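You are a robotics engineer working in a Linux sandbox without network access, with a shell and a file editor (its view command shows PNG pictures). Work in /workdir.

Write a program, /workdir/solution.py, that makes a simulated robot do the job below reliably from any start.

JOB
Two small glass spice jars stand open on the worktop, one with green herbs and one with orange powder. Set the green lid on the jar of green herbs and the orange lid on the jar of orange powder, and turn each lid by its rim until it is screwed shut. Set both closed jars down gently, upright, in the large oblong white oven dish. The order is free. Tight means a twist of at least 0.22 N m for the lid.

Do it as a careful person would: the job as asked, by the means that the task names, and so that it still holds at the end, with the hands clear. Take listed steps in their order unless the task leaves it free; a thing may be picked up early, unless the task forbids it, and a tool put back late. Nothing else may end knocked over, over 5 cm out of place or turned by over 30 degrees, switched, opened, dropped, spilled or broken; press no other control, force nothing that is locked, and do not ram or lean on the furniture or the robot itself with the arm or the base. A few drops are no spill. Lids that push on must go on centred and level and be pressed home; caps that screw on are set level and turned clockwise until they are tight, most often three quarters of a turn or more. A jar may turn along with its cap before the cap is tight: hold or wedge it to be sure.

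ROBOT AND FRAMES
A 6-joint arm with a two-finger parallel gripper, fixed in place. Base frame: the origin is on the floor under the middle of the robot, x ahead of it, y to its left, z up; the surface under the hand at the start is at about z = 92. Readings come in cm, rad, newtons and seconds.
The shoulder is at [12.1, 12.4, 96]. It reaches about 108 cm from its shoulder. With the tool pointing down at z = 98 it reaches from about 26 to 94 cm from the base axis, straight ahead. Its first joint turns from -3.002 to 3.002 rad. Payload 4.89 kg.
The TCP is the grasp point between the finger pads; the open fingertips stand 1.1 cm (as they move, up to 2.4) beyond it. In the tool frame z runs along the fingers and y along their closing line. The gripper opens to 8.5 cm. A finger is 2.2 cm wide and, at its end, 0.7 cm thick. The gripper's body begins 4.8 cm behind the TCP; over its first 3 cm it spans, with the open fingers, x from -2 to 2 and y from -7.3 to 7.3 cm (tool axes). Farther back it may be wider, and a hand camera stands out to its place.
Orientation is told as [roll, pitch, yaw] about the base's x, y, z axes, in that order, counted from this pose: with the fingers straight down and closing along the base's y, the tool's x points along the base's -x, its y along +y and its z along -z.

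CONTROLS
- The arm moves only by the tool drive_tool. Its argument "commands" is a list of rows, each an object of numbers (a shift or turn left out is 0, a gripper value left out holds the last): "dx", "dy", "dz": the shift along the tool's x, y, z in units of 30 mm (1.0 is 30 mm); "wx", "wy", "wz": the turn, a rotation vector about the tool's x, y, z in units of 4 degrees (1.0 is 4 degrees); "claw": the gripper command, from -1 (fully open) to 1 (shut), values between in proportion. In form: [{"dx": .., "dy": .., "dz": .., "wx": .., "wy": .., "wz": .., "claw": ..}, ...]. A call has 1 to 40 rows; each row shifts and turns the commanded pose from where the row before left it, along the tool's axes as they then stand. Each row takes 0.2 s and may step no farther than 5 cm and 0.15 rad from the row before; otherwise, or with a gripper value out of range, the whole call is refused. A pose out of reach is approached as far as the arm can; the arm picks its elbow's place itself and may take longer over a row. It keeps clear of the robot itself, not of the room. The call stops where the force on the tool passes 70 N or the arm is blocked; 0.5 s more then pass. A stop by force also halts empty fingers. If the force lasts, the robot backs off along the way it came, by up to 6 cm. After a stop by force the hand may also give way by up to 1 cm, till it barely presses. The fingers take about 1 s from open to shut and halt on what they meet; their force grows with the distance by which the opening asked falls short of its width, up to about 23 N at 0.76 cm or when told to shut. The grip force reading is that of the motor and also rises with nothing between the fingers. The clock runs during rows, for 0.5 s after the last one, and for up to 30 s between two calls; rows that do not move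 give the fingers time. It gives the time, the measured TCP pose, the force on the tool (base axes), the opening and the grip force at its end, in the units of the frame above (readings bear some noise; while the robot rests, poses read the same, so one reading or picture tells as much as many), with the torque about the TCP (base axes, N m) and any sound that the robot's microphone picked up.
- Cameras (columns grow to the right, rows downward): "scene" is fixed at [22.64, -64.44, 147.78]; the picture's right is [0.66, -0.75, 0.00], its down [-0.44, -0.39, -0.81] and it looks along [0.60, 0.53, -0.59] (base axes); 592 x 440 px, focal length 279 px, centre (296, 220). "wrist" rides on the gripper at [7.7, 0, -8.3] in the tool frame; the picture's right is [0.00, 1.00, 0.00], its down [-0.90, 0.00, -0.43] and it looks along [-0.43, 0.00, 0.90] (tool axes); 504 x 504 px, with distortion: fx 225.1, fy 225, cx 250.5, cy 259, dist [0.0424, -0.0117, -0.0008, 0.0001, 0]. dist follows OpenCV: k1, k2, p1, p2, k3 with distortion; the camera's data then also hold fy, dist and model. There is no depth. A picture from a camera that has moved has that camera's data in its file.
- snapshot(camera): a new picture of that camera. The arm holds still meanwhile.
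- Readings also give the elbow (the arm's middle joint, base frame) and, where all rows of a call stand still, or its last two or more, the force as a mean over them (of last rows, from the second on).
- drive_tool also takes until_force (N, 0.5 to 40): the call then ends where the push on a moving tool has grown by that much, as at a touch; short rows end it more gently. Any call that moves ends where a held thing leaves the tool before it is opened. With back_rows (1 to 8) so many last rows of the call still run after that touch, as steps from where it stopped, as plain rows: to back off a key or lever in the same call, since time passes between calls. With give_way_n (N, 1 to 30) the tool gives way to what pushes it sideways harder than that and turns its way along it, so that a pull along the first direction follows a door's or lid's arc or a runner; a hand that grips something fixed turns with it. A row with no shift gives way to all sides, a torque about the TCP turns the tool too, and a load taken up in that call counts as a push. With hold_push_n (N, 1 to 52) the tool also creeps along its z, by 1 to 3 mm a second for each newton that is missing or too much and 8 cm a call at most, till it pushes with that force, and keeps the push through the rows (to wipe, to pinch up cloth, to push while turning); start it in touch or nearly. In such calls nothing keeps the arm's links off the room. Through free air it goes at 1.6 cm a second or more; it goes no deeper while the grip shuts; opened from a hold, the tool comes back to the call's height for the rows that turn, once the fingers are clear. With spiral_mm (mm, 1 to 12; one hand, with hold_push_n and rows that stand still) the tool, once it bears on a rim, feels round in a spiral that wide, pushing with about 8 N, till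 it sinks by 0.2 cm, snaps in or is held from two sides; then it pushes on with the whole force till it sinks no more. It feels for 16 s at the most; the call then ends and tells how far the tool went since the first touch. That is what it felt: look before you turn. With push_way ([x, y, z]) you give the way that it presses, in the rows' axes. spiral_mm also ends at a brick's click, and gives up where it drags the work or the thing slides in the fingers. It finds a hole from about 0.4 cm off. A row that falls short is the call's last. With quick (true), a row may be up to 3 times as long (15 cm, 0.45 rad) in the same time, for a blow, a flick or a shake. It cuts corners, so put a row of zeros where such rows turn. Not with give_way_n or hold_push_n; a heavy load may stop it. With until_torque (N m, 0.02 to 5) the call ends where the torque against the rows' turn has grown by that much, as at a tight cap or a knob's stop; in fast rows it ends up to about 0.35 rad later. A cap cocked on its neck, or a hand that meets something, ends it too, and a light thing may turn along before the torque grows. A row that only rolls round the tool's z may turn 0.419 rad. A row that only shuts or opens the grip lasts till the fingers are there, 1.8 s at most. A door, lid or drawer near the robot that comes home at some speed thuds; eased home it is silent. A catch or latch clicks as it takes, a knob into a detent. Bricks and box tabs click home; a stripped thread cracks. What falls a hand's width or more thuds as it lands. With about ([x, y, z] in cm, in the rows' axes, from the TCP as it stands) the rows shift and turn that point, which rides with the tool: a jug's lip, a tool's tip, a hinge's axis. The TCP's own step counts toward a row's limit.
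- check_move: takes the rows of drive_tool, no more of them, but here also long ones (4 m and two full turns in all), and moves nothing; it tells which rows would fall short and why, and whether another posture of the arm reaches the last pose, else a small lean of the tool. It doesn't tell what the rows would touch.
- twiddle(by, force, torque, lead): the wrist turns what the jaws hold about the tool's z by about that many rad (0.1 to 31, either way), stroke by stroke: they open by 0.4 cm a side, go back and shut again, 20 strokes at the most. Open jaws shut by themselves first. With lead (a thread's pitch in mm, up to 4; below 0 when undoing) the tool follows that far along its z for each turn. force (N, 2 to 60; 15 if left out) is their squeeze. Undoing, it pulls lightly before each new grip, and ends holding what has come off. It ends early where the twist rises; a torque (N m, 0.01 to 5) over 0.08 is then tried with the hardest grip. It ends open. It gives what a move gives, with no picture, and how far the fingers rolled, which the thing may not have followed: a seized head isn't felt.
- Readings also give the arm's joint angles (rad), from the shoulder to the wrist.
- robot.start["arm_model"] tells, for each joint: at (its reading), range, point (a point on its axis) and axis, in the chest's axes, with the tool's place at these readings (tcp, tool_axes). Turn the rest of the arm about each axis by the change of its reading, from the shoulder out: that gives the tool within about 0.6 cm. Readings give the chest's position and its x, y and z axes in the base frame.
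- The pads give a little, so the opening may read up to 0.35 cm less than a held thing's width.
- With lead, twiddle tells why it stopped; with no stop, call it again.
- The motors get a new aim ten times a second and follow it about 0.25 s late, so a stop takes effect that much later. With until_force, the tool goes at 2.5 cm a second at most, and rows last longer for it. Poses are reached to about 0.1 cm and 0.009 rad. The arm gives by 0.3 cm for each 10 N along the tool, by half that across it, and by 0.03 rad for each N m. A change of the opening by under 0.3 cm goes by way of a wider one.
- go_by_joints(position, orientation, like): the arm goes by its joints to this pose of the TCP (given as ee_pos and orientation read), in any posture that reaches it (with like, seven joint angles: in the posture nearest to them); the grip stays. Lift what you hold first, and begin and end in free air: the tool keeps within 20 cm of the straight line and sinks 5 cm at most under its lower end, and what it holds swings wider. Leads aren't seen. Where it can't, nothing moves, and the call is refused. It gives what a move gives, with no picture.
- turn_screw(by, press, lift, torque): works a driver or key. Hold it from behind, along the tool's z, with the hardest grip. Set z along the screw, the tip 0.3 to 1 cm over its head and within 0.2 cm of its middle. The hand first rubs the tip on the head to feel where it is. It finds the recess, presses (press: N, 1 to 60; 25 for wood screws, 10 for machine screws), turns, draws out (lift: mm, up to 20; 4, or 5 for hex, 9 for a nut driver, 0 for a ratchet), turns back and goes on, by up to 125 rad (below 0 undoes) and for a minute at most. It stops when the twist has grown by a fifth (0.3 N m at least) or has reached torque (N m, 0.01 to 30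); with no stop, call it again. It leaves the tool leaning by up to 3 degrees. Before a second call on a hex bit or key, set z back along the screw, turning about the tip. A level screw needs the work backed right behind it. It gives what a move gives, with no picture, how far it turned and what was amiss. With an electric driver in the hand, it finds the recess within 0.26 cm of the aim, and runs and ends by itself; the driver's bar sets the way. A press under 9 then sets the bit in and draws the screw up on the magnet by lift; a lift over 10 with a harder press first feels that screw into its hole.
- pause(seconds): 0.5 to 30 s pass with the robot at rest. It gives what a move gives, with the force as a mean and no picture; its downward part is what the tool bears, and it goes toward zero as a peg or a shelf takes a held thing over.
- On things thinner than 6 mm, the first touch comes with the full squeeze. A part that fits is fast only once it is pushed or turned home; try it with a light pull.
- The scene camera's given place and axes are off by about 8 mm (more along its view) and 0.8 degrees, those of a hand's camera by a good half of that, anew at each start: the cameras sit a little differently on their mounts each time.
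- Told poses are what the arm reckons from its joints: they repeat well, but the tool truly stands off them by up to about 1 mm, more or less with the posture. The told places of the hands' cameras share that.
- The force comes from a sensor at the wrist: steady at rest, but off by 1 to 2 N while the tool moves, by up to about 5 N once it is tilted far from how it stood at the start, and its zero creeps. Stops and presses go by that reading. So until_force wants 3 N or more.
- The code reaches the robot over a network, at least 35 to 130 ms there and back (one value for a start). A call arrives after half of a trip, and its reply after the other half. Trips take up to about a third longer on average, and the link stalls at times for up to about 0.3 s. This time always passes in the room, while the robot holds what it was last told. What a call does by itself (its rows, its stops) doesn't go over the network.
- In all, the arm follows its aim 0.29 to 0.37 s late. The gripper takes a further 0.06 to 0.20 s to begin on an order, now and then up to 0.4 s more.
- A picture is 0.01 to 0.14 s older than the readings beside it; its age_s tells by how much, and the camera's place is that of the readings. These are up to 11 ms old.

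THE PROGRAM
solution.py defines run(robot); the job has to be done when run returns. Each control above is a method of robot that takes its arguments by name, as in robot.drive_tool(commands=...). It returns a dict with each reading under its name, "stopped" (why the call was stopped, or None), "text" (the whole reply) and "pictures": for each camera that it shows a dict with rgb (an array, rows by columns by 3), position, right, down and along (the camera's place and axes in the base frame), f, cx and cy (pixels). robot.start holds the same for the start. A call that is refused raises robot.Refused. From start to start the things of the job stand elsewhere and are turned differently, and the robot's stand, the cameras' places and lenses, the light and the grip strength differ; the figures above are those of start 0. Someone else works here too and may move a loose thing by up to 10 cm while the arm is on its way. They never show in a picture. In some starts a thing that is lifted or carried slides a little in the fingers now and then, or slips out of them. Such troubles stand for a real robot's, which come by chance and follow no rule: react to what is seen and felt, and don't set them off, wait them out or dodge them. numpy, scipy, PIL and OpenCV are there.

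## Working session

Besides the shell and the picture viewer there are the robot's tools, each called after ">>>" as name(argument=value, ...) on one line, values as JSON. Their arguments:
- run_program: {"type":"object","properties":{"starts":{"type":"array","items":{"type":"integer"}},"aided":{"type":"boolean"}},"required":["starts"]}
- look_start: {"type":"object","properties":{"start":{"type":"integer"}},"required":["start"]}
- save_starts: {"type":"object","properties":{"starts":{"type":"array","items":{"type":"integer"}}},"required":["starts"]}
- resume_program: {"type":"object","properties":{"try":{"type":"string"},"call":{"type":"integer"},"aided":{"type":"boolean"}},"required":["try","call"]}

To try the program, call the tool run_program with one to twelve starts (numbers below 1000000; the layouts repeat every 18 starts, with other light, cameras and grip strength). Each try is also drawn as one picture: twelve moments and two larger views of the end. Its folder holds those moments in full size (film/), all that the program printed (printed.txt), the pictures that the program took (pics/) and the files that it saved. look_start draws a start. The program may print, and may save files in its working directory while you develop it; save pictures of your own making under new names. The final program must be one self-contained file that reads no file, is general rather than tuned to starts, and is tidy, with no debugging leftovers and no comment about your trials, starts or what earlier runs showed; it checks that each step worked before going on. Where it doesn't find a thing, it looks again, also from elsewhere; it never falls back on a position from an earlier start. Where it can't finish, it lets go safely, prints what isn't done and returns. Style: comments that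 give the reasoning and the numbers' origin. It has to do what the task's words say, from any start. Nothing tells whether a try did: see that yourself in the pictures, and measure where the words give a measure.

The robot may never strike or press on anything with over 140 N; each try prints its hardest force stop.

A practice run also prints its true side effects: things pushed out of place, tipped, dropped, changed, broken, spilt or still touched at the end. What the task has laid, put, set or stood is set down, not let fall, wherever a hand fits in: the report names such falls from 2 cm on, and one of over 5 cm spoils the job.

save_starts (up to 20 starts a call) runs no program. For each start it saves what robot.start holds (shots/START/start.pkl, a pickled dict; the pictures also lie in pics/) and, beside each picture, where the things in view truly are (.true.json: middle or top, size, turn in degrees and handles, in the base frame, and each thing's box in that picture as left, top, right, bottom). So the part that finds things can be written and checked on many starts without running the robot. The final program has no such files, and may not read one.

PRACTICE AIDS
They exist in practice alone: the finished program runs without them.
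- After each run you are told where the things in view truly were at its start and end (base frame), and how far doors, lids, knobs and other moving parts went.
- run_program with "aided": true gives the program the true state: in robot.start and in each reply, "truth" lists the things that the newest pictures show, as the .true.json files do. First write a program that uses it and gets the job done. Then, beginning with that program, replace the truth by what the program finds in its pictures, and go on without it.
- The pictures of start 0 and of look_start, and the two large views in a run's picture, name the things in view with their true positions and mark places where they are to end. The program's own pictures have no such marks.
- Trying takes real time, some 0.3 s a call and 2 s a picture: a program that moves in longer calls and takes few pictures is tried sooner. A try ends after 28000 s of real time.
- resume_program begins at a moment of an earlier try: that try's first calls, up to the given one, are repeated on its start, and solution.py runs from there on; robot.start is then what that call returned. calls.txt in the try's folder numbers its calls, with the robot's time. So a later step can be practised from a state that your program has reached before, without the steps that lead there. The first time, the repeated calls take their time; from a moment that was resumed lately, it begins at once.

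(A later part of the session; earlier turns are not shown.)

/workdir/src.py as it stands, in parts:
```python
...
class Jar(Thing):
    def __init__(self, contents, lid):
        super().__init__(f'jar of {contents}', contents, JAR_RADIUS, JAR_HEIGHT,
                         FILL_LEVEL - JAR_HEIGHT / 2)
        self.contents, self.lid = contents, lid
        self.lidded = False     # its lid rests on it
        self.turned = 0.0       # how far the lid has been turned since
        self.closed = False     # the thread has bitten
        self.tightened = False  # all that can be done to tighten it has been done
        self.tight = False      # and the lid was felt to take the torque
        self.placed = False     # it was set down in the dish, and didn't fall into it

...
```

```bash
cd /workdir; n=$(grep -n "PRINT \[o" runs/051_start57/log.txt | head -1 | cut -d: -f1); sed -n "$((n-34)),$((n))p" runs/051_start57/log.txt | sed 's/ o \S* \S* / o /; s/the torque//' | cut -c1-230
```

```text
 > run_down <jar of orange powder [ 73.16 -18.62  97.2 ] ax[0. 0. 1.]>
  > grip_lid <jar of orange powder [ 73.16 -18.62  97.2 ] ax[0. 0. 1.]> 2.14
   #79 1 t 132.1 73.17 -18.55 103.46 o 2.14 F -0.1 -0.1 0.1 M 0.03 -0.03 0.0 op 5.51 0.1 j6 -2.604  s 73.1 -18.5 97.0 -172.0 0 l 73.1 -18.5 101.7 -136.0 0
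   #80 1 t 134.1 73.17 -18.55 103.47 o 2.14 F -0.4 -0.4 0.2 M 0.05 -0.05 -0.01 op 3.89 26.6 j6 -2.604  s 73.1 -18.5 97.0 -172.0 0 l 73.1 -18.4 101.8 -136.0 0
  #81 4 hold_pu=20.00 t 135.6 73.13 -18.57 103.45 o 2.14 F -1.7 0.4 19.9 M 0.17 0.14 0.0 op 3.89 26.3 j6 -2.606  s 73.1 -18.5 97.0 -172.0 0 l 73.1 -18.5 101.7 -136.0 0
  #82 22 hold_pu=20.00 until_t=0.12 t 141.6 73.31 -18.7 103.19 o -2.543 F 0.2 0.2 1.3 M 0.1 0.02 0.01 op 3.89 26.2 j6 2.077 STOP20: torque grew by s 73.2 -18.8 97.0 166.0 0 l 73.2 -18.8 101.5 -44.0 0
 > tighten <jar of orange powder [ 73.31 -18.7   97.2 ] ax[0. 0. 1.]> [[1.10,23,2],[1.25,23,2],[1.30,23,2]]
  #83 4 hold_pu=28.82 t 143.1 73.33 -18.73 103.15 o -2.536 F -1.0 1.2 27.3 M 0.12 0.28 0.0 op 3.89 26.7 j6 2.072  s 73.3 -18.8 97.0 167.0 0 l 73.3 -18.8 101.5 -43.0 0
  #84 2 hold_pu=28.82 t 144.3 73.31 -18.84 103.11 o 2.953 F 0.1 -1.2 27.2 M -0.06 0.08 0.21 op 3.89 26.8 j6 2.866  s 73.2 -18.8 97.0 129.0 0 l 73.2 -18.8 101.5 -89.0 0
  > grip_lid <jar of orange powder [ 73.31 -18.84  97.2 ] ax[0. 0. 1.]> 1.34
   #85 4 hold_pu=2.00 t 145.8 73.31 -18.81 103.12 o 2.945 F -0.1 -2.1 2.7 M -0.15 -0.13 -0.01 op 3.89 25.7 j6 2.875  s 73.2 -18.8 97.0 128.0 0 l 73.2 -18.8 101.5 -89.0 0
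   #86 1 t 147.1 73.23 -18.72 103.06 o 2.944 F -0.3 0.1 0.6 M 0.0 -0.05 0.0 op 5.54 0.0 j6 2.873  s 73.2 -18.8 97.0 128.0 0 l 73.2 -18.8 101.5 -89.0 0
   #87 39 t 155.6 73.24 -18.72 103.07 o 1.337 F -0.3 -0.1 -0.1 M 0.01 -0.06 0.0 op 5.54 0.1 j6 -1.801  s 73.2 -18.8 97.0 128.0 0 l 73.2 -18.8 101.5 -89.0 0
   #88 1 t 157.6 73.23 -18.72 103.08 o 1.337 F -0.3 0.0 0.2 M -0.01 -0.05 0.0 op 3.93 26.5 j6 -1.801  s 73.2 -18.8 97.0 128.0 0 l 73.2 -18.8 101.5 -89.0 0
  #89 4 hold_pu=33.12 t 159.1 73.24 -18.72 103.06 o 1.337 F -3.0 1.1 30.9 M 0.2 0.18 0.0 op 3.93 26.8 j6 -1.801  s 73.2 -18.8 97.0 128.0 0 l 73.2 -18.8 101.5 -89.0 0
  #90 2 hold_pu=33.12 t 160.4 73.34 -18.82 102.98 o 0.541 F -3.0 0.3 32.4 M -0.07 0.11 0.22 op 3.93 26.6 j6 -1.002  s 73.2 -18.9 97.0 84.0 0 l 73.3 -18.9 101.5 -134.0 0
  #91 4 hold_pu=34.58 t 161.9 73.31 -18.81 102.95 o 0.532 F -0.7 -0.9 31.3 M 0.01 -0.04 0.02 op 3.93 26.6 j6 -0.995  s 73.2 -18.9 97.0 83.0 0 l 73.2 -18.9 101.5 -135.0 0
  #92 2 hold_pu=34.58 t 163.1 73.35 -18.76 102.87 o -0.258 F -0.8 -0.8 33.8 M 0.09 0.02 0.25 op 3.93 26.8 j6 -0.204  s 73.3 -18.8 97.0 40.0 0 l 73.3 -18.7 101.5 -179.0 0
  #93 4 hold_pu=37.52 t 164.8 73.32 -18.78 102.31 o -0.269 F -0.5 -0.4 27.3 M 0.05 0.0 -0.02 op 3.89 25.9 j6 -0.194  s 73.3 -18.8 97.0 40.0 0 l 73.3 -18.7 101.5 -179.0 0
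  #94 2 hold_pu=37.52 t 166.0 73.35 -18.79 102.13 o -1.065 F -1.0 -0.9 32.8 M 0.0 -0.06 0.25 op 3.89 25.5 j6 0.602  s 73.3 -18.8 97.0 -3.0 0 l 73.3 -18.8 101.5 137.0 0
  > grip_lid <jar of orange powder [ 73.35 -18.79  97.2 ] ax[0. 0. 1.]> 1.34
   #95 4 hold_pu=2.00 t 167.5 73.34 -18.76 102.14 o -1.073 F 1.3 -1.5 3.5 M -0.12 -0.26 0.0 op 3.89 25.4 j6 0.611  s 73.3 -18.7 97.0 -4.0 0 l 73.3 -18.7 101.5 137.0 0
   #96 1 t 168.8 73.26 -18.7 101.96 o -1.073 F -0.3 -0.1 0.5 M 0.01 -0.05 0.0 op 5.48 0.2 j6 0.613  s 73.3 -18.7 97.0 -4.0 0 l 73.3 -18.7 101.5 137.0 0
   #97 21 t 173.7 73.42 -18.81 103.29 o 1.333 F -0.8 0.0 0.3 M 0.0 -0.13 0.0 op 5.48 0.1 j6 -1.801  s 73.3 -18.7 97.0 -4.0 0 l 73.3 -18.7 101.5 137.0 0
   #98 1 t 175.2 73.41 -18.81 103.31 o 1.333 F -0.9 0.2 0.4 M -0.03 -0.11 -0.01 op 3.93 27.1 j6 -1.799  s 73.3 -18.7 97.0 -4.0 1 l 73.4 -18.7 101.5 137.0 1
  #99 4 hold_pu=39.30 t 176.7 73.39 -18.8 102.99 o 1.334 F -4.8 1.9 31.8 M 0.12 0.15 0.03 op 3.93 26.6 j6 -1.799  s 73.4 -18.7 97.0 -4.0 1 l 73.4 -18.7 101.5 137.0 1
  #100 2 hold_pu=39.30 t 177.9 73.46 -18.86 102.31 o 0.541 F -0.7 -0.2 27.7 M 0.02 -0.01 0.21 op 3.89 26.4 j6 -1.009  s 73.6 -18.8 97.0 -45.0 0 l 73.6 -18.8 101.5 96.0 0
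  > grip_lid <jar of orange powder [ 73.46 -18.86  97.2 ] ax[0. 0. 1.]> 1.34
   #101 4 hold_pu=2.00 t 179.4 73.42 -18.88 102.32 o 0.533 F 1.9 -0.3 3.3 M 0.07 -0.19 0.0 op 3.89 27.2 j6 -1.0  s 73.5 -18.8 97.0 -46.0 0 l 73.5 -18.8 101.5 95.0 0
   #102 1 t 180.7 73.44 -18.77 102.21 o 0.532 F -0.2 0.1 0.4 M -0.01 -0.04 0.01 op 5.48 0.0 j6 -0.997  s 73.5 -18.8 97.0 -46.0 0 l 73.5 -18.8 101.5 95.0 0
   #103 7 t 182.8 73.43 -18.97 103.22 o 1.337 F -0.4 -0.2 0.4 M 0.03 -0.06 0.0 op 5.48 0.0 j6 -1.805  s 73.5 -18.8 97.0 -46.0 0 l 73.5 -18.8 101.5 95.0 0
   #104 1 t 184.2 73.43 -18.97 103.24 o 1.337 F -0.2 -0.1 0.5 M 0.01 -0.06 -0.01 op 3.89 26.6 j6 -1.805  s 73.5 -18.8 97.0 -46.0 0 l 73.5 -18.8 101.5 95.0 0
  #105 4 hold_pu=35.91 t 185.7 73.45 -18.99 103.2 o 1.337 F -1.5 0.7 32.9 M 0.21 0.11 -0.01 op 3.89 26.9 j6 -1.806  s 73.5 -18.8 97.0 -46.0 0 l 73.5 -18.9 101.5 95.0 0
  #106 10 hold_pu=35.91 until_t=0.26 t 187.5 73.55 -18.99 102.73 o 1.028 F -0.1 -0.2 3.2 M 0.01 -0.11 0.0 op 3.83 27.3 j6 -1.496 STOP5: torque grew by  s 73.6 -18.9 97.0 -56.0 0 l 73.6 -18.9 101.5 85.0 0
 PRINT [o 255 True G27]
```

```bash
cd /workdir && wc -l src.py && sed -n 1,330p src.py
```

```text
1381 src.py
"""Screw the lids on two spice jars and stand both jars in the oven dish.

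The hand camera surveys the worktop, and the wood grain in its pictures corrects its mount.
Each thing is looked at again from close by before it is touched. A lid is seated by touch, run
down and tightened while the hand presses the jar on the worktop; where that holds too little,
the jar is braced on the dish as well. What slips from the fingers is found and set upright.

Units are cm, rad, N and N m, in the base frame unless a comment says otherwise.
"""
import itertools
from dataclasses import dataclass, field, replace

import cv2
import numpy as np
from scipy import ndimage
from scipy.optimize import least_squares, minimize
from scipy.spatial import cKDTree
from scipy.spatial.transform import Rotation

UP = np.array([0.0, 0.0, 1.0])
ANY_WAY, LEVEL_WAYS = np.eye(3), np.eye(3)[:2]

# ---- The things, as measured ---------------------------------------------------------------
TABLE = 92.0
LID_RADIUS, LID_HEIGHT = 1.95, 1.8
JAR_RADIUS, JAR_HEIGHT = 2.15, 10.0
FILL_LEVEL = 6.5        # above the foot: here the contents show all round, over the label
BORE_RADIUS = 1.4       # the disc of contents that is seen through the neck
SEATED = 9.8            # above the foot: the middle of a lid that rests on the thread's start
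CLOSED = 9.5            # the same after three quarters of a turn
PITCH = 0.4
JAR_WEIGHT = 1.3
DISH_HALF = np.array([15.25, 11.0])     # outside of the rim, without the handles
DISH_HANDLE = 17.5
DISH_RIM, DISH_FLOOR = TABLE + 6.0, TABLE + 0.6
CLUTTER_TOP = TABLE + 13.0              # what isn't recognised is taken to be as tall as a jug
CLUTTER_OVERHANG = 5.0                  # and to have a handle that stands out over its foot

# Colours as directions in the plane of log(R/G) and log(G/B), counted from the worktop's own
# colour so that the light's cast drops out: from and to in degrees, and the least strength.
TINTS = {'orange lid': (25, 60, 0.33), 'orange powder': (60, 92, 0.35),
         'green herbs': (95, 132, 0.2), 'green lid': (132, 185, 0.26)}

# ---- The robot, from its description and arm_model -----------------------------------------
SHOULDER = np.array([6.0, 0.0, 96.0])   # on the first joint's axis
SIDE_OFFSET, WRIST_LINK, TOOL_LENGTH = 13.3, 10.0, 24.2
SPAN = 81.0             # upper arm and forearm make 81.7; the elbow is to stay a little bent
WORK_SPAN = 79.5        # more bend where the hand has to press and turn
ROLL_LIMIT = 2.95       # the last joint ends at 3.05
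WOUND_BACK = -2.6       # from here one clockwise stroke gives over three quarters of a turn
CAMERA_ARM = 7.7        # the hand camera stands this far out along the tool's x
FULL_OPENING = 8.5
TIP, PAD_HALF = 2.26, 1.1   # fingertips beyond the TCP at a jar's width; half a pad's width
PINCH = 1.3             # things are held this far beyond the TCP, near the pads' ends
PAD_GIVE = 0.35         # the opening reads up to this much less than what is held
DEEP_SLIDE = 4.0        # from a jar's middle to its lid
TOUCH = 4.0             # twice what the force reading is off by while the tool moves

TIGHT = 0.22
PROOF = TIGHT + 0.035   # a stop by torque goes by the reading's peaks, which stand out this far
MAX_PUSH = 42.0         # holds a jar against 0.29 N m; more would only strain the thread
STRONG_GRIP = 27.0      # from this grip force on, the push alone holds it against PROOF


class Setback(Exception):
    """A step didn't work; the scene is looked at anew and the step is tried again."""


class Stuck(Exception):
    """There is no point in trying this jar again."""


# ============================================================================================
# Geometry
# ============================================================================================

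def unit(vector):
    return vector / np.linalg.norm(vector)


def heading(angle):
    """Level unit vectors at these angles about the vertical."""
    return np.stack([np.cos(angle), np.sin(angle), np.zeros_like(angle)], -1)


def at_height(point, z):
    return np.array([point[0], point[1], z])


def level_distance(a, b):
    return np.linalg.norm((a - b)[..., :2], axis=-1)


def bearing(point):
    return np.arctan2(point[1] - SHOULDER[1], point[0] - SHOULDER[0])


def wrap(angle):
    return (angle + np.pi) % (2 * np.pi) - np.pi


def grid(middle, reach, cell):
    """A level square of points round middle, indexed by x and y."""
    steps = np.arange(-reach, reach + cell / 2, cell)
    x, y = np.meshgrid(steps, steps, indexing='ij')
    return middle + np.stack([x, y, np.zeros_like(x)], -1)


def cylinder(centre, axis, radius, height, rings=2, count=48):
    """Points on rings of a cylinder, from end to end."""
    across = unit(np.cross(axis, np.eye(3)[np.argmin(np.abs(axis))]))
    turn = np.linspace(0, 2 * np.pi, count, endpoint=False)[:, None]
    ring = radius * (np.cos(turn) * across + np.sin(turn) * np.cross(axis, across))
    return np.concatenate([centre + ring + s * axis
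                           for s in np.linspace(-height / 2, height / 2, rings)])


@dataclass(frozen=True, eq=False)
class Pose:
    """A pose of the TCP with a level closing line. The yaw isn't wrapped, so that it also tells
    how far the wrist is wound. A lean below 0 points the fingers along the yaw's heading."""
    position: np.ndarray
    yaw: float
    lean: float = 0.0

    @property
    def axes(self):
        return tool_axes([0.0, self.lean, self.yaw])

    def at(self, z):
        return replace(self, position=at_height(self.position, z))

    def shifted(self, shift):
        return replace(self, position=self.position + shift)

    def line_to(self, goal, step, turn):
        """Poses up to goal, at most step and turn apart."""
        shift, spin, tip = goal.position - self.position, goal.yaw - self.yaw, goal.lean - self.lean
        count = int(np.ceil(max(np.linalg.norm(shift) / step, np.hypot(spin, tip) / turn, 1)))
        return [Pose(self.position + s * shift, self.yaw + s * spin, self.lean + s * tip)
                for s in np.arange(1, count + 1) / count]

    def posture(self):
        """The span from shoulder to wrist, the last joint's angle and the two wrist housings."""
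        axes = self.axes
        wrist = self.position - TOOL_LENGTH * axes[:, 2]
        radius = max(level_distance(wrist, SHOULDER), SIDE_OFFSET)
        swing = bearing(wrist) - np.arcsin(SIDE_OFFSET / radius)
        side = heading(swing + np.pi / 2)
        link = unit(np.cross(axes[:, 2], side))
        knuckle = wrist - WRIST_LINK * link
        forearm_end = knuckle - SIDE_OFFSET * side
        roll = np.arctan2(link @ axes[:, 1], -link @ axes[:, 0])
        roll += 2 * np.pi * round((swing - self.yaw - roll) / (2 * np.pi))
        return np.linalg.norm(forearm_end - SHOULDER), roll, [knuckle, forearm_end]

    def reachable(self, span=SPAN):
        needed, roll, _ = self.posture()
        return needed <= span and abs(roll) <= ROLL_LIMIT

    def pulled_in(self):
        """This pose, drawn toward the robot as far as the arm's length asks."""
        pose = self
        while pose.posture()[0] > SPAN and level_distance(pose.position, SHOULDER) > 30:
            pose = pose.shifted(-0.25 * heading(bearing(pose.position)))
        return pose


def tool_axes(orientation):
    return Rotation.from_euler('xyz', orientation).as_matrix() * [-1, 1, -1]


def yaw_for_roll(point, roll):
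    """The yaw at which an upright tool over point has its last joint at roll."""
    return bearing(point) - np.arcsin(SIDE_OFFSET / level_distance(point, SHOULDER)) - roll


def all_yaws(point):
    return yaw_for_roll(point, np.linspace(-2.8, 2.8, 29))


@dataclass(eq=False)
class Thing:
    """A lid or a jar. Its axis points to its top; its tint shows best at mark along that axis."""
    name: str
    tint: str
    radius: float
    height: float
    mark: float
    centre: np.ndarray = None
    axis: np.ndarray = field(default_factory=UP.copy)
    fallen: bool = False    # it has slipped, and where and how it lies is still to be seen

    @property
    def spot(self):
        return self.centre + self.mark * self.axis

    @property
    def tilt(self):
        return np.arccos(np.clip(self.axis[2], -1, 1))

    @property
    def half_extent(self):
        """How far it reaches above and below its centre."""
        return self.height / 2 * abs(self.axis[2]) + self.radius * np.sin(self.tilt)

    def settle(self):
        """At rest on a level surface its axis is either upright or level."""
        self.axis = unit(self.axis * (UP if abs(self.axis[2]) > 0.7 else 1 - UP))

    def points(self):
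        return cylinder(self.centre, self.axis, self.radius, self.height,
                        int(self.height) + 2, 16)


class Lid(Thing):
    def __init__(self, colour):
        super().__init__(f'{colour} lid', f'{colour} lid', LID_RADIUS, LID_HEIGHT, 0.0)
        self.top_known = True   # after a fall it isn't known which side is up


class Jar(Thing):
    def __init__(self, contents, lid):
        super().__init__(f'jar of {contents}', contents, JAR_RADIUS, JAR_HEIGHT,
                         FILL_LEVEL - JAR_HEIGHT / 2)
        self.contents, self.lid = contents, lid
        self.lidded = False     # its lid rests on it
        self.turned = 0.0       # how far the lid has been turned since
        self.closed = False     # the thread has bitten
        self.tightened = False  # all that can be done to tighten it has been done
        self.tight = False      # and the lid was felt to take the torque
        self.placed = False     # it was set down in the dish, and didn't fall into it

    def count_lid(self, lidded):
        """Count the lid on top as part of the jar, which is then known by its colour, or not."""
        foot = self.centre - self.height / 2 * UP
        self.lidded, self.turned = lidded, 0.0
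        self.tint, self.height, level = ((self.lid.tint, CLOSED + LID_HEIGHT / 2, CLOSED) if lidded
                                         else (self.contents, JAR_HEIGHT, FILL_LEVEL))
        self.centre, self.mark = foot + self.height / 2 * UP, level - self.height / 2
        self.lid.centre, self.lid.axis = foot + SEATED * UP, UP


@dataclass(eq=False)
class Dish:
    """The oven dish; u runs along it and v across it."""
    centre: np.ndarray
    angle: float

    def world(self, uv, z):
        uv = np.asarray(uv, float)
        return (at_height(self.centre, z) + uv[..., :1] * heading(self.angle)
                + uv[..., 1:] * heading(self.angle + np.pi / 2))

    def local(self, points):
        return (points - self.centre) @ heading(self.angle + np.array([0, np.pi / 2])).T

    def covers(self, points, margin=0.0):
        return np.all(np.abs(self.local(points)) < DISH_HALF + margin, -1)

    def points(self):
        """Its walls, which flare by 1.5 cm from the floor to the rim, and its handles."""
        uv = grid(np.zeros(3), DISH_HANDLE, 0.5)[..., :2].reshape(-1, 2)
        inside = np.min(DISH_HALF - np.abs(uv), 1)
        wall = uv[(inside >= -0.25) & (inside < 1.1)]
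        handles = uv[(np.abs(uv[:, 0]) > DISH_HALF[0]) & (np.abs(uv[:, 1]) < 7)]
        return np.concatenate([self.world(wall, z) for z in np.arange(DISH_RIM, TABLE, -1.5)]
                              + [self.world(handles, DISH_RIM)])


# ============================================================================================
# Seeing
# ============================================================================================

class View:
    """A picture of the hand camera. mount is shared by all views: the shift and the rotation
    vector, in the camera's axes, by which the camera truly stands off its told place."""

    def __init__(self, picture, mount):
        self.mount = mount
        self.told_place = np.array(picture['position'], float)
        self.told_axes = np.array([picture[key] for key in ('right', 'down', 'along')], float).T
        self.focal = np.array([picture['f'], picture['fy']])
        self.middle = np.array([picture['cx'], picture['cy']]) - 0.5    # to pixel centres
        self.distortion = picture['dist']
        # Logarithms make shade and exposure an offset; the 10 tames the grain of dark pixels.
        rgb = cv2.GaussianBlur(np.asarray(picture['rgb'], np.float32), (0, 0), 0.7)
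        self.log = np.log(rgb + 10)
        self.bright = self.log.mean(2)
        self.chroma = -np.diff(self.log, axis=2)
        self.clear = np.ones_like(self.bright)
        self.balance(grid(at_height(self.told_place, TABLE), 20, 1))

    def balance(self, table_points):
        """Count brightness and colour from the worktop's, and mask the hand, which is black."""
        seen = table_points[self.sample(self.clear, table_points) > 0.99]
        if len(seen) > 50:
            self.bright -= np.median(self.sample(self.bright, seen))
            self.chroma -= np.median(self.sample(self.chroma, seen), 0)
        black = (self.bright < -0.75) & (np.linalg.norm(self.chroma, axis=2) < 0.33)
        labels, _ = ndimage.label(ndimage.binary_opening(black, np.ones((3, 3))))
        hand = black & np.isin(labels, labels[-2][labels[-2] > 0])     # it enters from below
        self.clear = 1 - cv2.dilate(np.float32(hand), np.ones((7, 7)))

    def hide(self, points):
        cv2.fillConvexPoly(self.clear, cv2.convexHull(np.int32(self.project(points))), 0)

    def camera(self, mount=None):
        mount = self.mount if mount is None else mount
        return (self.told_place + self.told_axes @ mount[:3],
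                self.told_axes @ Rotation.from_rotvec(mount[3:]).as_matrix())

    def project(self, points):
        place, axes = self.camera()
        local = (points - place) @ axes
        x, y = (local[..., i] / np.maximum(local[..., 2], 0.01) for i in (0, 1))
        k1, k2, p1, p2, _ = self.distortion
        r2 = np.minimum(x * x + y * y, 3.0)     # the polynomial holds within the picture only
        scale = 1 + k1 * r2 + k2 * r2 * r2
        bent = np.stack([x * scale + 2 * p1 * x * y + p2 * (r2 + 2 * x * x),
                         y * scale + 2 * p2 * x * y + p1 * (r2 + 2 * y * y)], -1)
        return np.clip(bent * self.focal + self.middle, -2000, 2000)

    def sample(self, image, points):
        """The image's values where these points appear, 0 outside of it."""
        pixels = np.float32(self.project(points))
        if pixels.ndim == 2:
            return self.sample(image, points[None])[0]
        return cv2.remap(image, pixels, None, cv2.INTER_LINEAR)
```

```bash
cd /workdir && sed -n 330,720p src.py
```

```text
    def mask(self, tint):
        low, high, strength = TINTS[tint]
        angle = np.degrees(np.arctan2(self.chroma[..., 1], self.chroma[..., 0])) % 360
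        mask = ((angle >= low) & (angle < high) & (self.bright > -1.3)
                & (np.linalg.norm(self.chroma, axis=2) > strength))
        return np.float32(ndimage.binary_fill_holes(mask))     # glare may bleach a lid's top

    def grain(self, plane):
        """The fine texture on a grid of the worktop, 0 where the hand is in the way."""
        flat = self.sample(self.bright, plane)
        seen = cv2.erode(self.sample(self.clear, plane), np.ones((11, 11))) > 0.99
        return seen * (cv2.GaussianBlur(flat, (0, 0), 0.7) - cv2.GaussianBlur(flat, (0, 0), 3))


# All that the hand can look at, in cells of about one pixel's size from survey height.
MAP_MIDDLE, MAP_REACH, MAP_CELL = np.array([50.0, -15.0, TABLE]), 75, 0.25
MAP = grid(MAP_MIDDLE, MAP_REACH, MAP_CELL)
CELLS = MAP[::4, ::4]


def calibrate(views, mount):
    """Correct mount in place, till the worktop's grain falls on the same spots in all views."""
    probes = np.float32(np.mgrid[10:len(MAP) - 10:10, 10:len(MAP) - 10:10].reshape(2, -1).T)

    def rays(view, cells):
        place, axes = view.camera()
        return view, (MAP[0, 0] + MAP_CELL * np.c_[cells[:, ::-1], np.zeros(len(cells))]
                      - place) @ axes

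    def landing(view, directions, guess):
        place, axes = view.camera(guess)
        directions = directions @ axes.T
        return place[:2] + directions[:, :2] * (TABLE - place[2]) / directions[:, 2:]

    # The told mount may be off by 2 cm between two views; a second round works within 0.5 cm.
    for levels, slack in ((1, 8), (0, 2)):
        grains = [np.uint8(np.clip(128 + 800 * view.grain(MAP), 0, 255)) for view in views]
        matches = []
        for i, j in itertools.combinations(range(len(views)), 2):
            flow = dict(winSize=(19, 19), maxLevel=levels, minEigThreshold=1e-3)
            there, found, _ = cv2.calcOpticalFlowPyrLK(grains[i], grains[j], probes, None, **flow)
            back, returned, _ = cv2.calcOpticalFlowPyrLK(grains[j], grains[i], there, None, **flow)
            good = ((found & returned)[:, 0] > 0) & (np.linalg.norm(back - probes, axis=1) < 0.3)
            good &= np.linalg.norm(there - probes, axis=1) < slack
            matches.append((rays(views[i], probes[good]), rays(views[j], there[good])))
        mount[:] = least_squares(
            lambda guess: np.concatenate([(landing(*a, guess) - landing(*b, guess)).ravel()
                                          for a, b in matches] + [0.1 * guess]),
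            mount, loss='cauchy', f_scale=0.06, x_scale=[1, 1, 1, 0.02, 0.02, 0.02]).x


def bare_worktop(views):
    """Two masks on MAP, in 1 cm cells: where the views agree on a grain of the colour of wood,
    and where at least two of them have a free sight."""
    grains = [np.clip(view.grain(MAP), -0.04, 0.04) for view in views]
    power = [cv2.blur(grain * grain, (11, 11)) for grain in grains]
    agreement, pairs = np.zeros((2, *MAP.shape[:2]))
    for i, j in itertools.combinations(range(len(views)), 2):
        both = (grains[i] != 0) & (grains[j] != 0)
        agreement += both * (cv2.blur(grains[i] * grains[j], (11, 11))
                             / np.sqrt(np.abs(power[i] * power[j]) + 1e-12))
        pairs += both
    matched = cv2.blur(agreement, (7, 7)) > 0.3 * cv2.blur(pairs, (7, 7)) + 1e-6
    # White and grey things have a fifth less red to their blue than the wood has.
    warmth = sum(view.sample(view.chroma.sum(2) * view.clear, MAP) for view in views)
    seen = sum(view.sample(view.clear, MAP) for view in views)
    wooden = cv2.blur(warmth / np.maximum(seen, 1), (9, 9)) > -0.14
    bare = ndimage.binary_opening(matched & wooden, np.ones((7, 7)))
    return bare[::4, ::4], pairs[::4, ::4] > 0


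def vote(views, tint, around, reach, levels):
    """Where a patch of this tint and of a lid's size lies within reach of around, at one of the
    levels, by the agreement of the views; None if there is none."""
    masks = [view.mask(tint) * view.clear for view in views]
    planes = np.array([grid(at_height(around, z), reach, 0.4) for z in levels])
    scores = []
    for plane in planes:
        hits = sum(view.sample(mask, plane) for view, mask in zip(views, masks))
        seen = sum(view.sample(view.clear, plane) for view in views)
        share = hits / np.maximum(seen, (len(views) + 1) // 2)
        # A 2.8 cm square less a 9 cm one: a bowl of the same colour scores nothing.
        scores.append(cv2.blur(share, (7, 7)) - cv2.blur(share, (23, 23)))
    scores = np.array(scores) * (level_distance(planes, SHOULDER) < 102)    # the arm's reach
    if scores.max() < 0.25:
        return None
    labels, _ = ndimage.label(scores > 0.8 * scores.max())
    return planes[labels == labels.flat[scores.argmax()]].mean(0)


def fit_lid(views, tint, centre, axis, leeway, tilt_leeway=0.0):
    """Fit a lid's outline to the patch of its tint in each view. The rows of leeway are the shifts
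    by which the centre may stray. Gives the centre, the axis and the misfit in pixels."""
    directions = heading(np.linspace(0, 2 * np.pi, 24, endpoint=False))[:, :2].T

    def rims(middle, top):      # it is a little tapered, and its top edge is rounded
        return np.concatenate([cylinder(middle + level * top, top, radius, 0, 1)
                               for level, radius in ((-0.9, 1.92), (0.7, 1.88), (0.9, 1.7))])

    outlines = []
    for view in views:
        labels, _ = ndimage.label(ndimage.binary_opening(view.mask(tint), np.ones((2, 2))))
        expected = np.zeros(labels.shape, np.uint8)
        cv2.fillConvexPoly(expected, cv2.convexHull(np.int32(view.project(rims(centre, axis)))), 1)
        overlap = np.bincount(labels[expected > 0], minlength=2)[1:]
        if overlap.max() > 0.1 * expected.sum():
            pixels = np.argwhere(labels == overlap.argmax() + 1)[:, ::-1]
            outlines.append((view, (pixels @ directions).max(0) + 0.3))
    if not outlines:
        return centre, axis, np.inf

    def placed(change):
        return centre + change[3:] @ leeway, unit(axis + change[:3] * tilt_leeway)

    def misses(change):
        points = rims(*placed(change))
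        return np.concatenate([(view.project(points) @ directions).max(0) - extent
                               for view, extent in outlines])

    change = np.zeros(3 + len(leeway))
    for tolerance in (4.0, 1.0):    # the second round disregards what is hidden or merged
        change = least_squares(lambda c: np.r_[tolerance * np.arctan(misses(c) / tolerance), c],
                               change).x
    return *placed(change), np.median(np.abs(misses(change)))


def fit_bore(view, tint, spot):
    """The middle of the contents' disc, seen from above through the neck; None if not round."""
    low, high, _ = TINTS[tint]
    strength = view.chroma @ np.float32(heading(np.radians(low + high) / 2)[:2])
    spokes = heading(np.linspace(0, 2 * np.pi, 48, endpoint=False))
    radii = np.arange(0.4, 2.2, 0.02)
    for _ in range(4):
        profiles = view.sample(strength, spot + spokes[:, None] * radii[:, None])
        halfway = (np.median(profiles[:, :10]) + np.median(profiles.min(1))) / 2
        edges = radii[np.argmax(profiles < halfway, 1)]
        fit = least_squares(lambda c: spokes[:, :2] @ c[:2] + c[2] - edges, [0, 0, BORE_RADIUS],
                            loss='cauchy', f_scale=0.05)
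        spot = spot + at_height(fit.x, 0)
    return spot if abs(fit.x[2] - BORE_RADIUS) < 0.2 and np.median(np.abs(fit.fun)) < 0.06 else None


def rim_contrast(views, dish):
    """How much brighter the views are just inside the dish's outline than just outside it, from
    -1 to 1, and how many points of the outline they show."""
    sides = ([((u, s * DISH_HALF[1]), (0, s)) for u in np.arange(-12, 13) for s in (-1, 1)]
             + [((s * DISH_HANDLE, v), (s, 0)) for v in np.arange(-4, 4.1, 0.5) for s in (-1, 1)])
    edge, outward = np.array(sides, float).transpose(1, 0, 2)
    pairs = dish.world([edge - 0.3 * outward, edge + 0.3 * outward], DISH_RIM - 0.1)
    total = count = 0.0
    for view in views:
        inner, outer = view.sample(view.bright, pairs)
        seen = view.sample(view.clear, pairs).min(0)
        total += seen @ np.tanh((inner - outer) / 0.25)
        count += seen.sum()
    return total / max(count, 1), count


def find_dish(views):
    """The dish, by a white oblong of its size with a sharp rim; None if there is none."""
    plane = CELLS + (DISH_RIM - 1 - TABLE) * UP
    white = seen = 0
    for view in views:
        # Porcelain is brighter than wood and, even in the shade, less red.
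        whiteness = np.clip((view.bright - 3 * view.chroma[..., 0] - 0.25) / 0.15, -1, 1)
        white = white + view.sample(whiteness * view.clear, plane)
        seen = seen + view.sample(view.clear, plane)
    white = np.float32(white / np.maximum(seen, 1))
    patch, guesses = grid(np.zeros(3), 22, 1), []
    for angle in np.radians(np.arange(0, 180, 6)):
        shape = Dish(np.zeros(3), angle)
        template = np.float32(2 * shape.covers(patch) - 1) * shape.covers(patch, 5)
        score = cv2.filter2D(white, -1, template, borderType=cv2.BORDER_CONSTANT)
        guesses.append((score.max(), angle, plane.reshape(-1, 3)[score.argmax()]))
    _, angle, centre = max(guesses, key=lambda guess: guess[0])

    def placed(change):     # the turn is counted in cm at the handles
        return Dish(Dish(centre, angle).world(change[:2], 0), angle + change[2] / DISH_HANDLE)

    def cost(change):
        return -rim_contrast(views, placed(change))[0]

    # The white patch is vaguest along the dish, where the handles blur its ends.
    along, across = np.arange(-4.8, 4.9, 0.6), np.arange(-1.8, 1.9, 0.6)
    start = np.array(min(itertools.product(along, across, across), key=cost))
    simplex = start + np.r_[np.zeros((1, 3)), 0.4 * np.eye(3)]
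    best = minimize(cost, start, method='Nelder-Mead',
                    options=dict(initial_simplex=simplex, xatol=0.02))
    return placed(best.x) if -best.fun > 0.55 else None


def clutter_and_room(bare, seen):
    """Points that fill whatever else stands on the worktop, and the points of the worktop that
    lie 6 cm or more within its edges."""
    # A round part of the map is used, lest its border be taken for an edge of the worktop.
    wood = CELLS[bare & (level_distance(CELLS, MAP_MIDDLE) < MAP_REACH)]

    def edge(angle):
        """The straight line across this heading that has most wood before it and least beyond:
        about how long it is, and how far the cells lie within it."""
        along = (wood - MAP_MIDDLE) @ heading(angle)
        counts, bounds = np.histogram(along, np.arange(-MAP_REACH, MAP_REACH + 7))
        bands = np.convolve(counts, np.ones(3) / 3, 'valid')
        length = bands[:-3] - 2 * bands[3:]
        return length.max(), bounds[length.argmax() + 3] - (CELLS - MAP_MIDDLE) @ heading(angle)

    # The worktop's edges are square to each other, and beyond them is the floor. A side that
    # shows over less than 25 cm is hidden or out of sight.
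    sides = max(([edge(angle) for angle in np.radians(np.arange(first, 360, 90))]
                 for first in range(90)), key=lambda edges: sum(e[0] for e in edges))
    inside = np.min([np.where(length > 25, depth, np.inf) for length, depth in sides], 0)
    foreign = ndimage.binary_opening((inside > 1) & seen & ~bare, np.ones((4, 4)))
    foreign = CELLS[ndimage.distance_transform_edt(~foreign) <= CLUTTER_OVERHANG]
    columns = [foreign + (z - TABLE) * UP for z in np.arange(CLUTTER_TOP, TABLE, -2.0)]
    return np.concatenate(columns), CELLS[(inside > 6) & ndimage.binary_dilation(bare, None, 4)]


# ============================================================================================
# Moving
# ============================================================================================

@dataclass(eq=False)
class Grasp:
    """How a thing sits in the fingers: its centre in the tool's axes, and its pitch about the
    closing line less the tool's lean."""
    thing: Thing
    offset: np.ndarray
    tilt: float
    firm: bool = True       # False once it has slid by more than can be gauged

    def centre(self, pose):
        return pose.position + pose.axes @ self.offset

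    def axis(self, pose):
        pitch = pose.lean + self.tilt
        return np.sin(pitch) * heading(pose.yaw) + np.cos(pitch) * UP

    def pose(self, centre, yaw, pitch=0.0):
        """The tool's pose that brings the thing to this centre and pitch."""
        pose = Pose(centre, yaw, wrap(pitch - self.tilt))
        return pose.shifted(-pose.axes @ self.offset)


class Arm:
    def __init__(self, robot):
        self.robot, self.reading, self.grasp = robot, robot.start, None

    @property
    def pose(self):
        _, lean, yaw = self.reading['orientation']
        yaw += 2 * np.pi * round((self.reading['joint angles'][0] - self.roll - yaw) / (2 * np.pi))
        return Pose(np.array(self.reading['ee_pos'], float), yaw, lean)

    @property
    def roll(self):
        return self.reading['joint angles'][-1]

    @property
    def opening(self):
        return self.reading['opening']

    def drive(self, rows, **options):
        """Run rows; True if the force or torque that was asked for ended them."""
        try:
            self.reading = self.robot.drive_tool(commands=rows, **options)
        except self.robot.Refused as refusal:
            raise Setback(f'a move was refused: {refusal}') from refusal
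        if self.grasp:
            thing = self.grasp.thing
            thing.centre, thing.axis = self.grasp.centre(self.pose), self.grasp.axis(self.pose)
            if self.opening < thing.radius or 'left the tool' in (self.reading['stopped'] or ''):
                self.grasp, thing.fallen = None, True
                raise Setback(f'the {thing.name} slipped out of the fingers')
            if self.grasp.firm and self.opening < 2 * thing.radius - PAD_GIVE:
                self.mistrust()
        if self.reading['stopped'] and not {'until_force', 'until_torque'} & set(options):
            raise Setback(f"the arm was stopped: {self.reading['stopped']}")
        return bool(self.reading['stopped'])

    def mistrust(self):
        """The held thing has slid far down. Till it is set down, it is taken to hang by its top."""
        self.grasp.offset = self.grasp.offset - self.pose.axes.T @ (DEEP_SLIDE * UP)
        self.grasp.firm = False
        raise Setback(f'the {self.grasp.thing.name} has slid in the fingers')

    def move(self, goal, step=None, **options):
        """Go straight to goal, by step a row: 20 cm/s with empty fingers, else 12."""
        while True:
            path = self.pose.line_to(goal, step or (2.5 if self.grasp else 4.0), 0.12)
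            position, axes = self.pose.position, tool_axes(self.reading['orientation'])
            rows = []
            for pose in path[:40]:
                shift = axes.T @ (pose.position - position) / 3
                turn = np.degrees(Rotation.from_matrix(axes.T @ pose.axes).as_rotvec()) / 4
                rows.append(dict(zip(('dx', 'dy', 'dz', 'wx', 'wy', 'wz'),
                                     np.r_[shift, turn].tolist())))
                position, axes = pose.position, pose.axes
            stopped = self.drive(rows, **options)
            if stopped or len(path) <= 40:
                return stopped

    def feel(self, goal):
        """Creep toward goal; True on a touch. At 0.75 cm/s the arm's lag adds some 7 N."""
        return self.move(goal, 0.15, until_force=TOUCH)

    def approach(self, goal):
        """Go to goal through what should be free air, and back off if it isn't."""
        start = self.pose
        if self.move(goal, 0.5, until_force=1.5 * TOUCH):
            self.move(start)
            raise Setback('something was in the way')

    def weigh(self):
        """The load on the hand at rest. Its zero differs from one posture to another, and is up
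        to 1 N higher after a rise, so loads are only ever compared after a descent."""
        self.drive([{}] * 4)
        return -self.reading['mean force'][2]

    def heft(self, pose):
        """Rise past pose, come down to it and weigh."""
        self.move(pose.shifted(0.6 * UP), 1.0)
        self.move(pose, 0.3)
        return self.weigh()

    def open(self, width):
        self.grasp = None
        if abs(self.opening - width) > 0.2:
            self.drive([{'claw': 1 - 2 * width / FULL_OPENING}])

    def grip(self, radius):
        """Shut the fingers on something round. A lid that sits askew is up to 0.4 cm wider."""
        self.drive([{'claw': 1.0}])
        if not -PAD_GIVE < self.opening - 2 * radius < 0.45:
            raise Setback(f'the fingers closed to {self.opening:.1f} cm, not {2 * radius:.1f}')

    def balls(self, pose, opening):
        """Centres and radii of balls round the wrist, the hand, its camera and what it holds.
        The first two are the pads' ends."""
        half = opening / 2
        local = [(0, side * y, z, r) for y, z, r in (
            (half + 0.3, PINCH, 1.1), (half + 0.7, -0.8, 1.4), (half + 1.7, -3.2, 1.7),
            (5.4, -6.3, 2.0)) for side in (-1, 1)]
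        local += [(0, 0, -8, 3.8), (0, 0, -13, 4), (0, 0, -19, 4.5), (0, 0, -TOOL_LENGTH, 6),
                  (-4.8, 0, -11, 2.3)] + [(CAMERA_ARM, y, -9, 2) for y in (-2, 2)]
        local = np.array(local)
        centres = [pose.position + local[:, :3] @ pose.axes.T, pose.posture()[2]]
        radii = [local[:, 3], [6.5, 6.5]]
        if self.grasp:
            thing = self.grasp.thing
            centres.append(cylinder(self.grasp.centre(pose), self.grasp.axis(pose),
                                    thing.radius, thing.height, 4, 8))
            radii.append(np.zeros(32))
        return np.concatenate(centres), np.concatenate(radii)


# ============================================================================================
# The job
# ============================================================================================

# Survey stations as distance and bearing from the shoulder, and yaw less bearing. The camera's
# wide side lies along the arm; looking both ways across it shows the mount's error twice over.
SURVEY = [(64, 0.15, -1.4), (68, -0.2, -1.4), (64, -0.6, -1.4), (66, -0.45, 0.0),
          (64, -0.95, 1.4), (68, -0.6, 1.4), (64, -0.25, 1.4)]
WIDER_SURVEY = [(62, 0.3, 1.4), (55, 0.7, 0.7), (42, 0.0, 0.0), (42, -0.8, 0.0),
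                (58, -1.4, -0.7), (62, -1.0, -1.4)]
SURVEY_HEIGHT = TABLE + 32
SEARCH_HEIGHT = TABLE + 26
CLOSE_HEIGHT = TABLE + 15.2     # the fingertips, or a held lid, just clear all that stands about
MARGIN = 2.0                    # round the moving hand; it also covers a slide in the fingers
HOVER = MARGIN + 0.5            # under what is carried: more than a slide that goes unnoticed
SPARE = 2.4                     # the fingers open by this much more than a thing is wide
REGRIP_OPENING = 2 * LID_RADIUS + 1.6
MAX_LEAN = np.radians(50)       # beyond this the hand's camera or its body meets the worktop

# A lid drops over the neck within about 0.1 cm; these shifts cover 0.4 cm round the first try.
HOPS = [np.zeros(3)] + [radius * heading(angle) for radius, count in ((0.15, 6), (0.3, 10))
                        for angle in np.linspace(0, 2 * np.pi, count, endpoint=False)]

# Strokes as the push, in shares of the grip force, degrees a row, and rows. The worktop holds a
# jar against 0.0068 N m for each N of push, and the pads pass on about 1.4 times the grip force.
# Short brisk strokes take a lid further than a steady turn under the same push.
BRISK_STROKES = [(share, 23, 2) for share in (1.1, 1.25, 1.3, 1.4, 1.45)]
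BRACED_STROKES = [(1.3, 23, 2), (1.4, 23, 2), (1.35, 12, 8), (1.45, 23, 2)]


class Job:
    def __init__(self, robot):
        self.robot, self.arm = robot, Arm(robot)
        self.mount = np.zeros(6)
        self.camera_offset = np.array([CAMERA_ARM, 0.0, 0.0])
```

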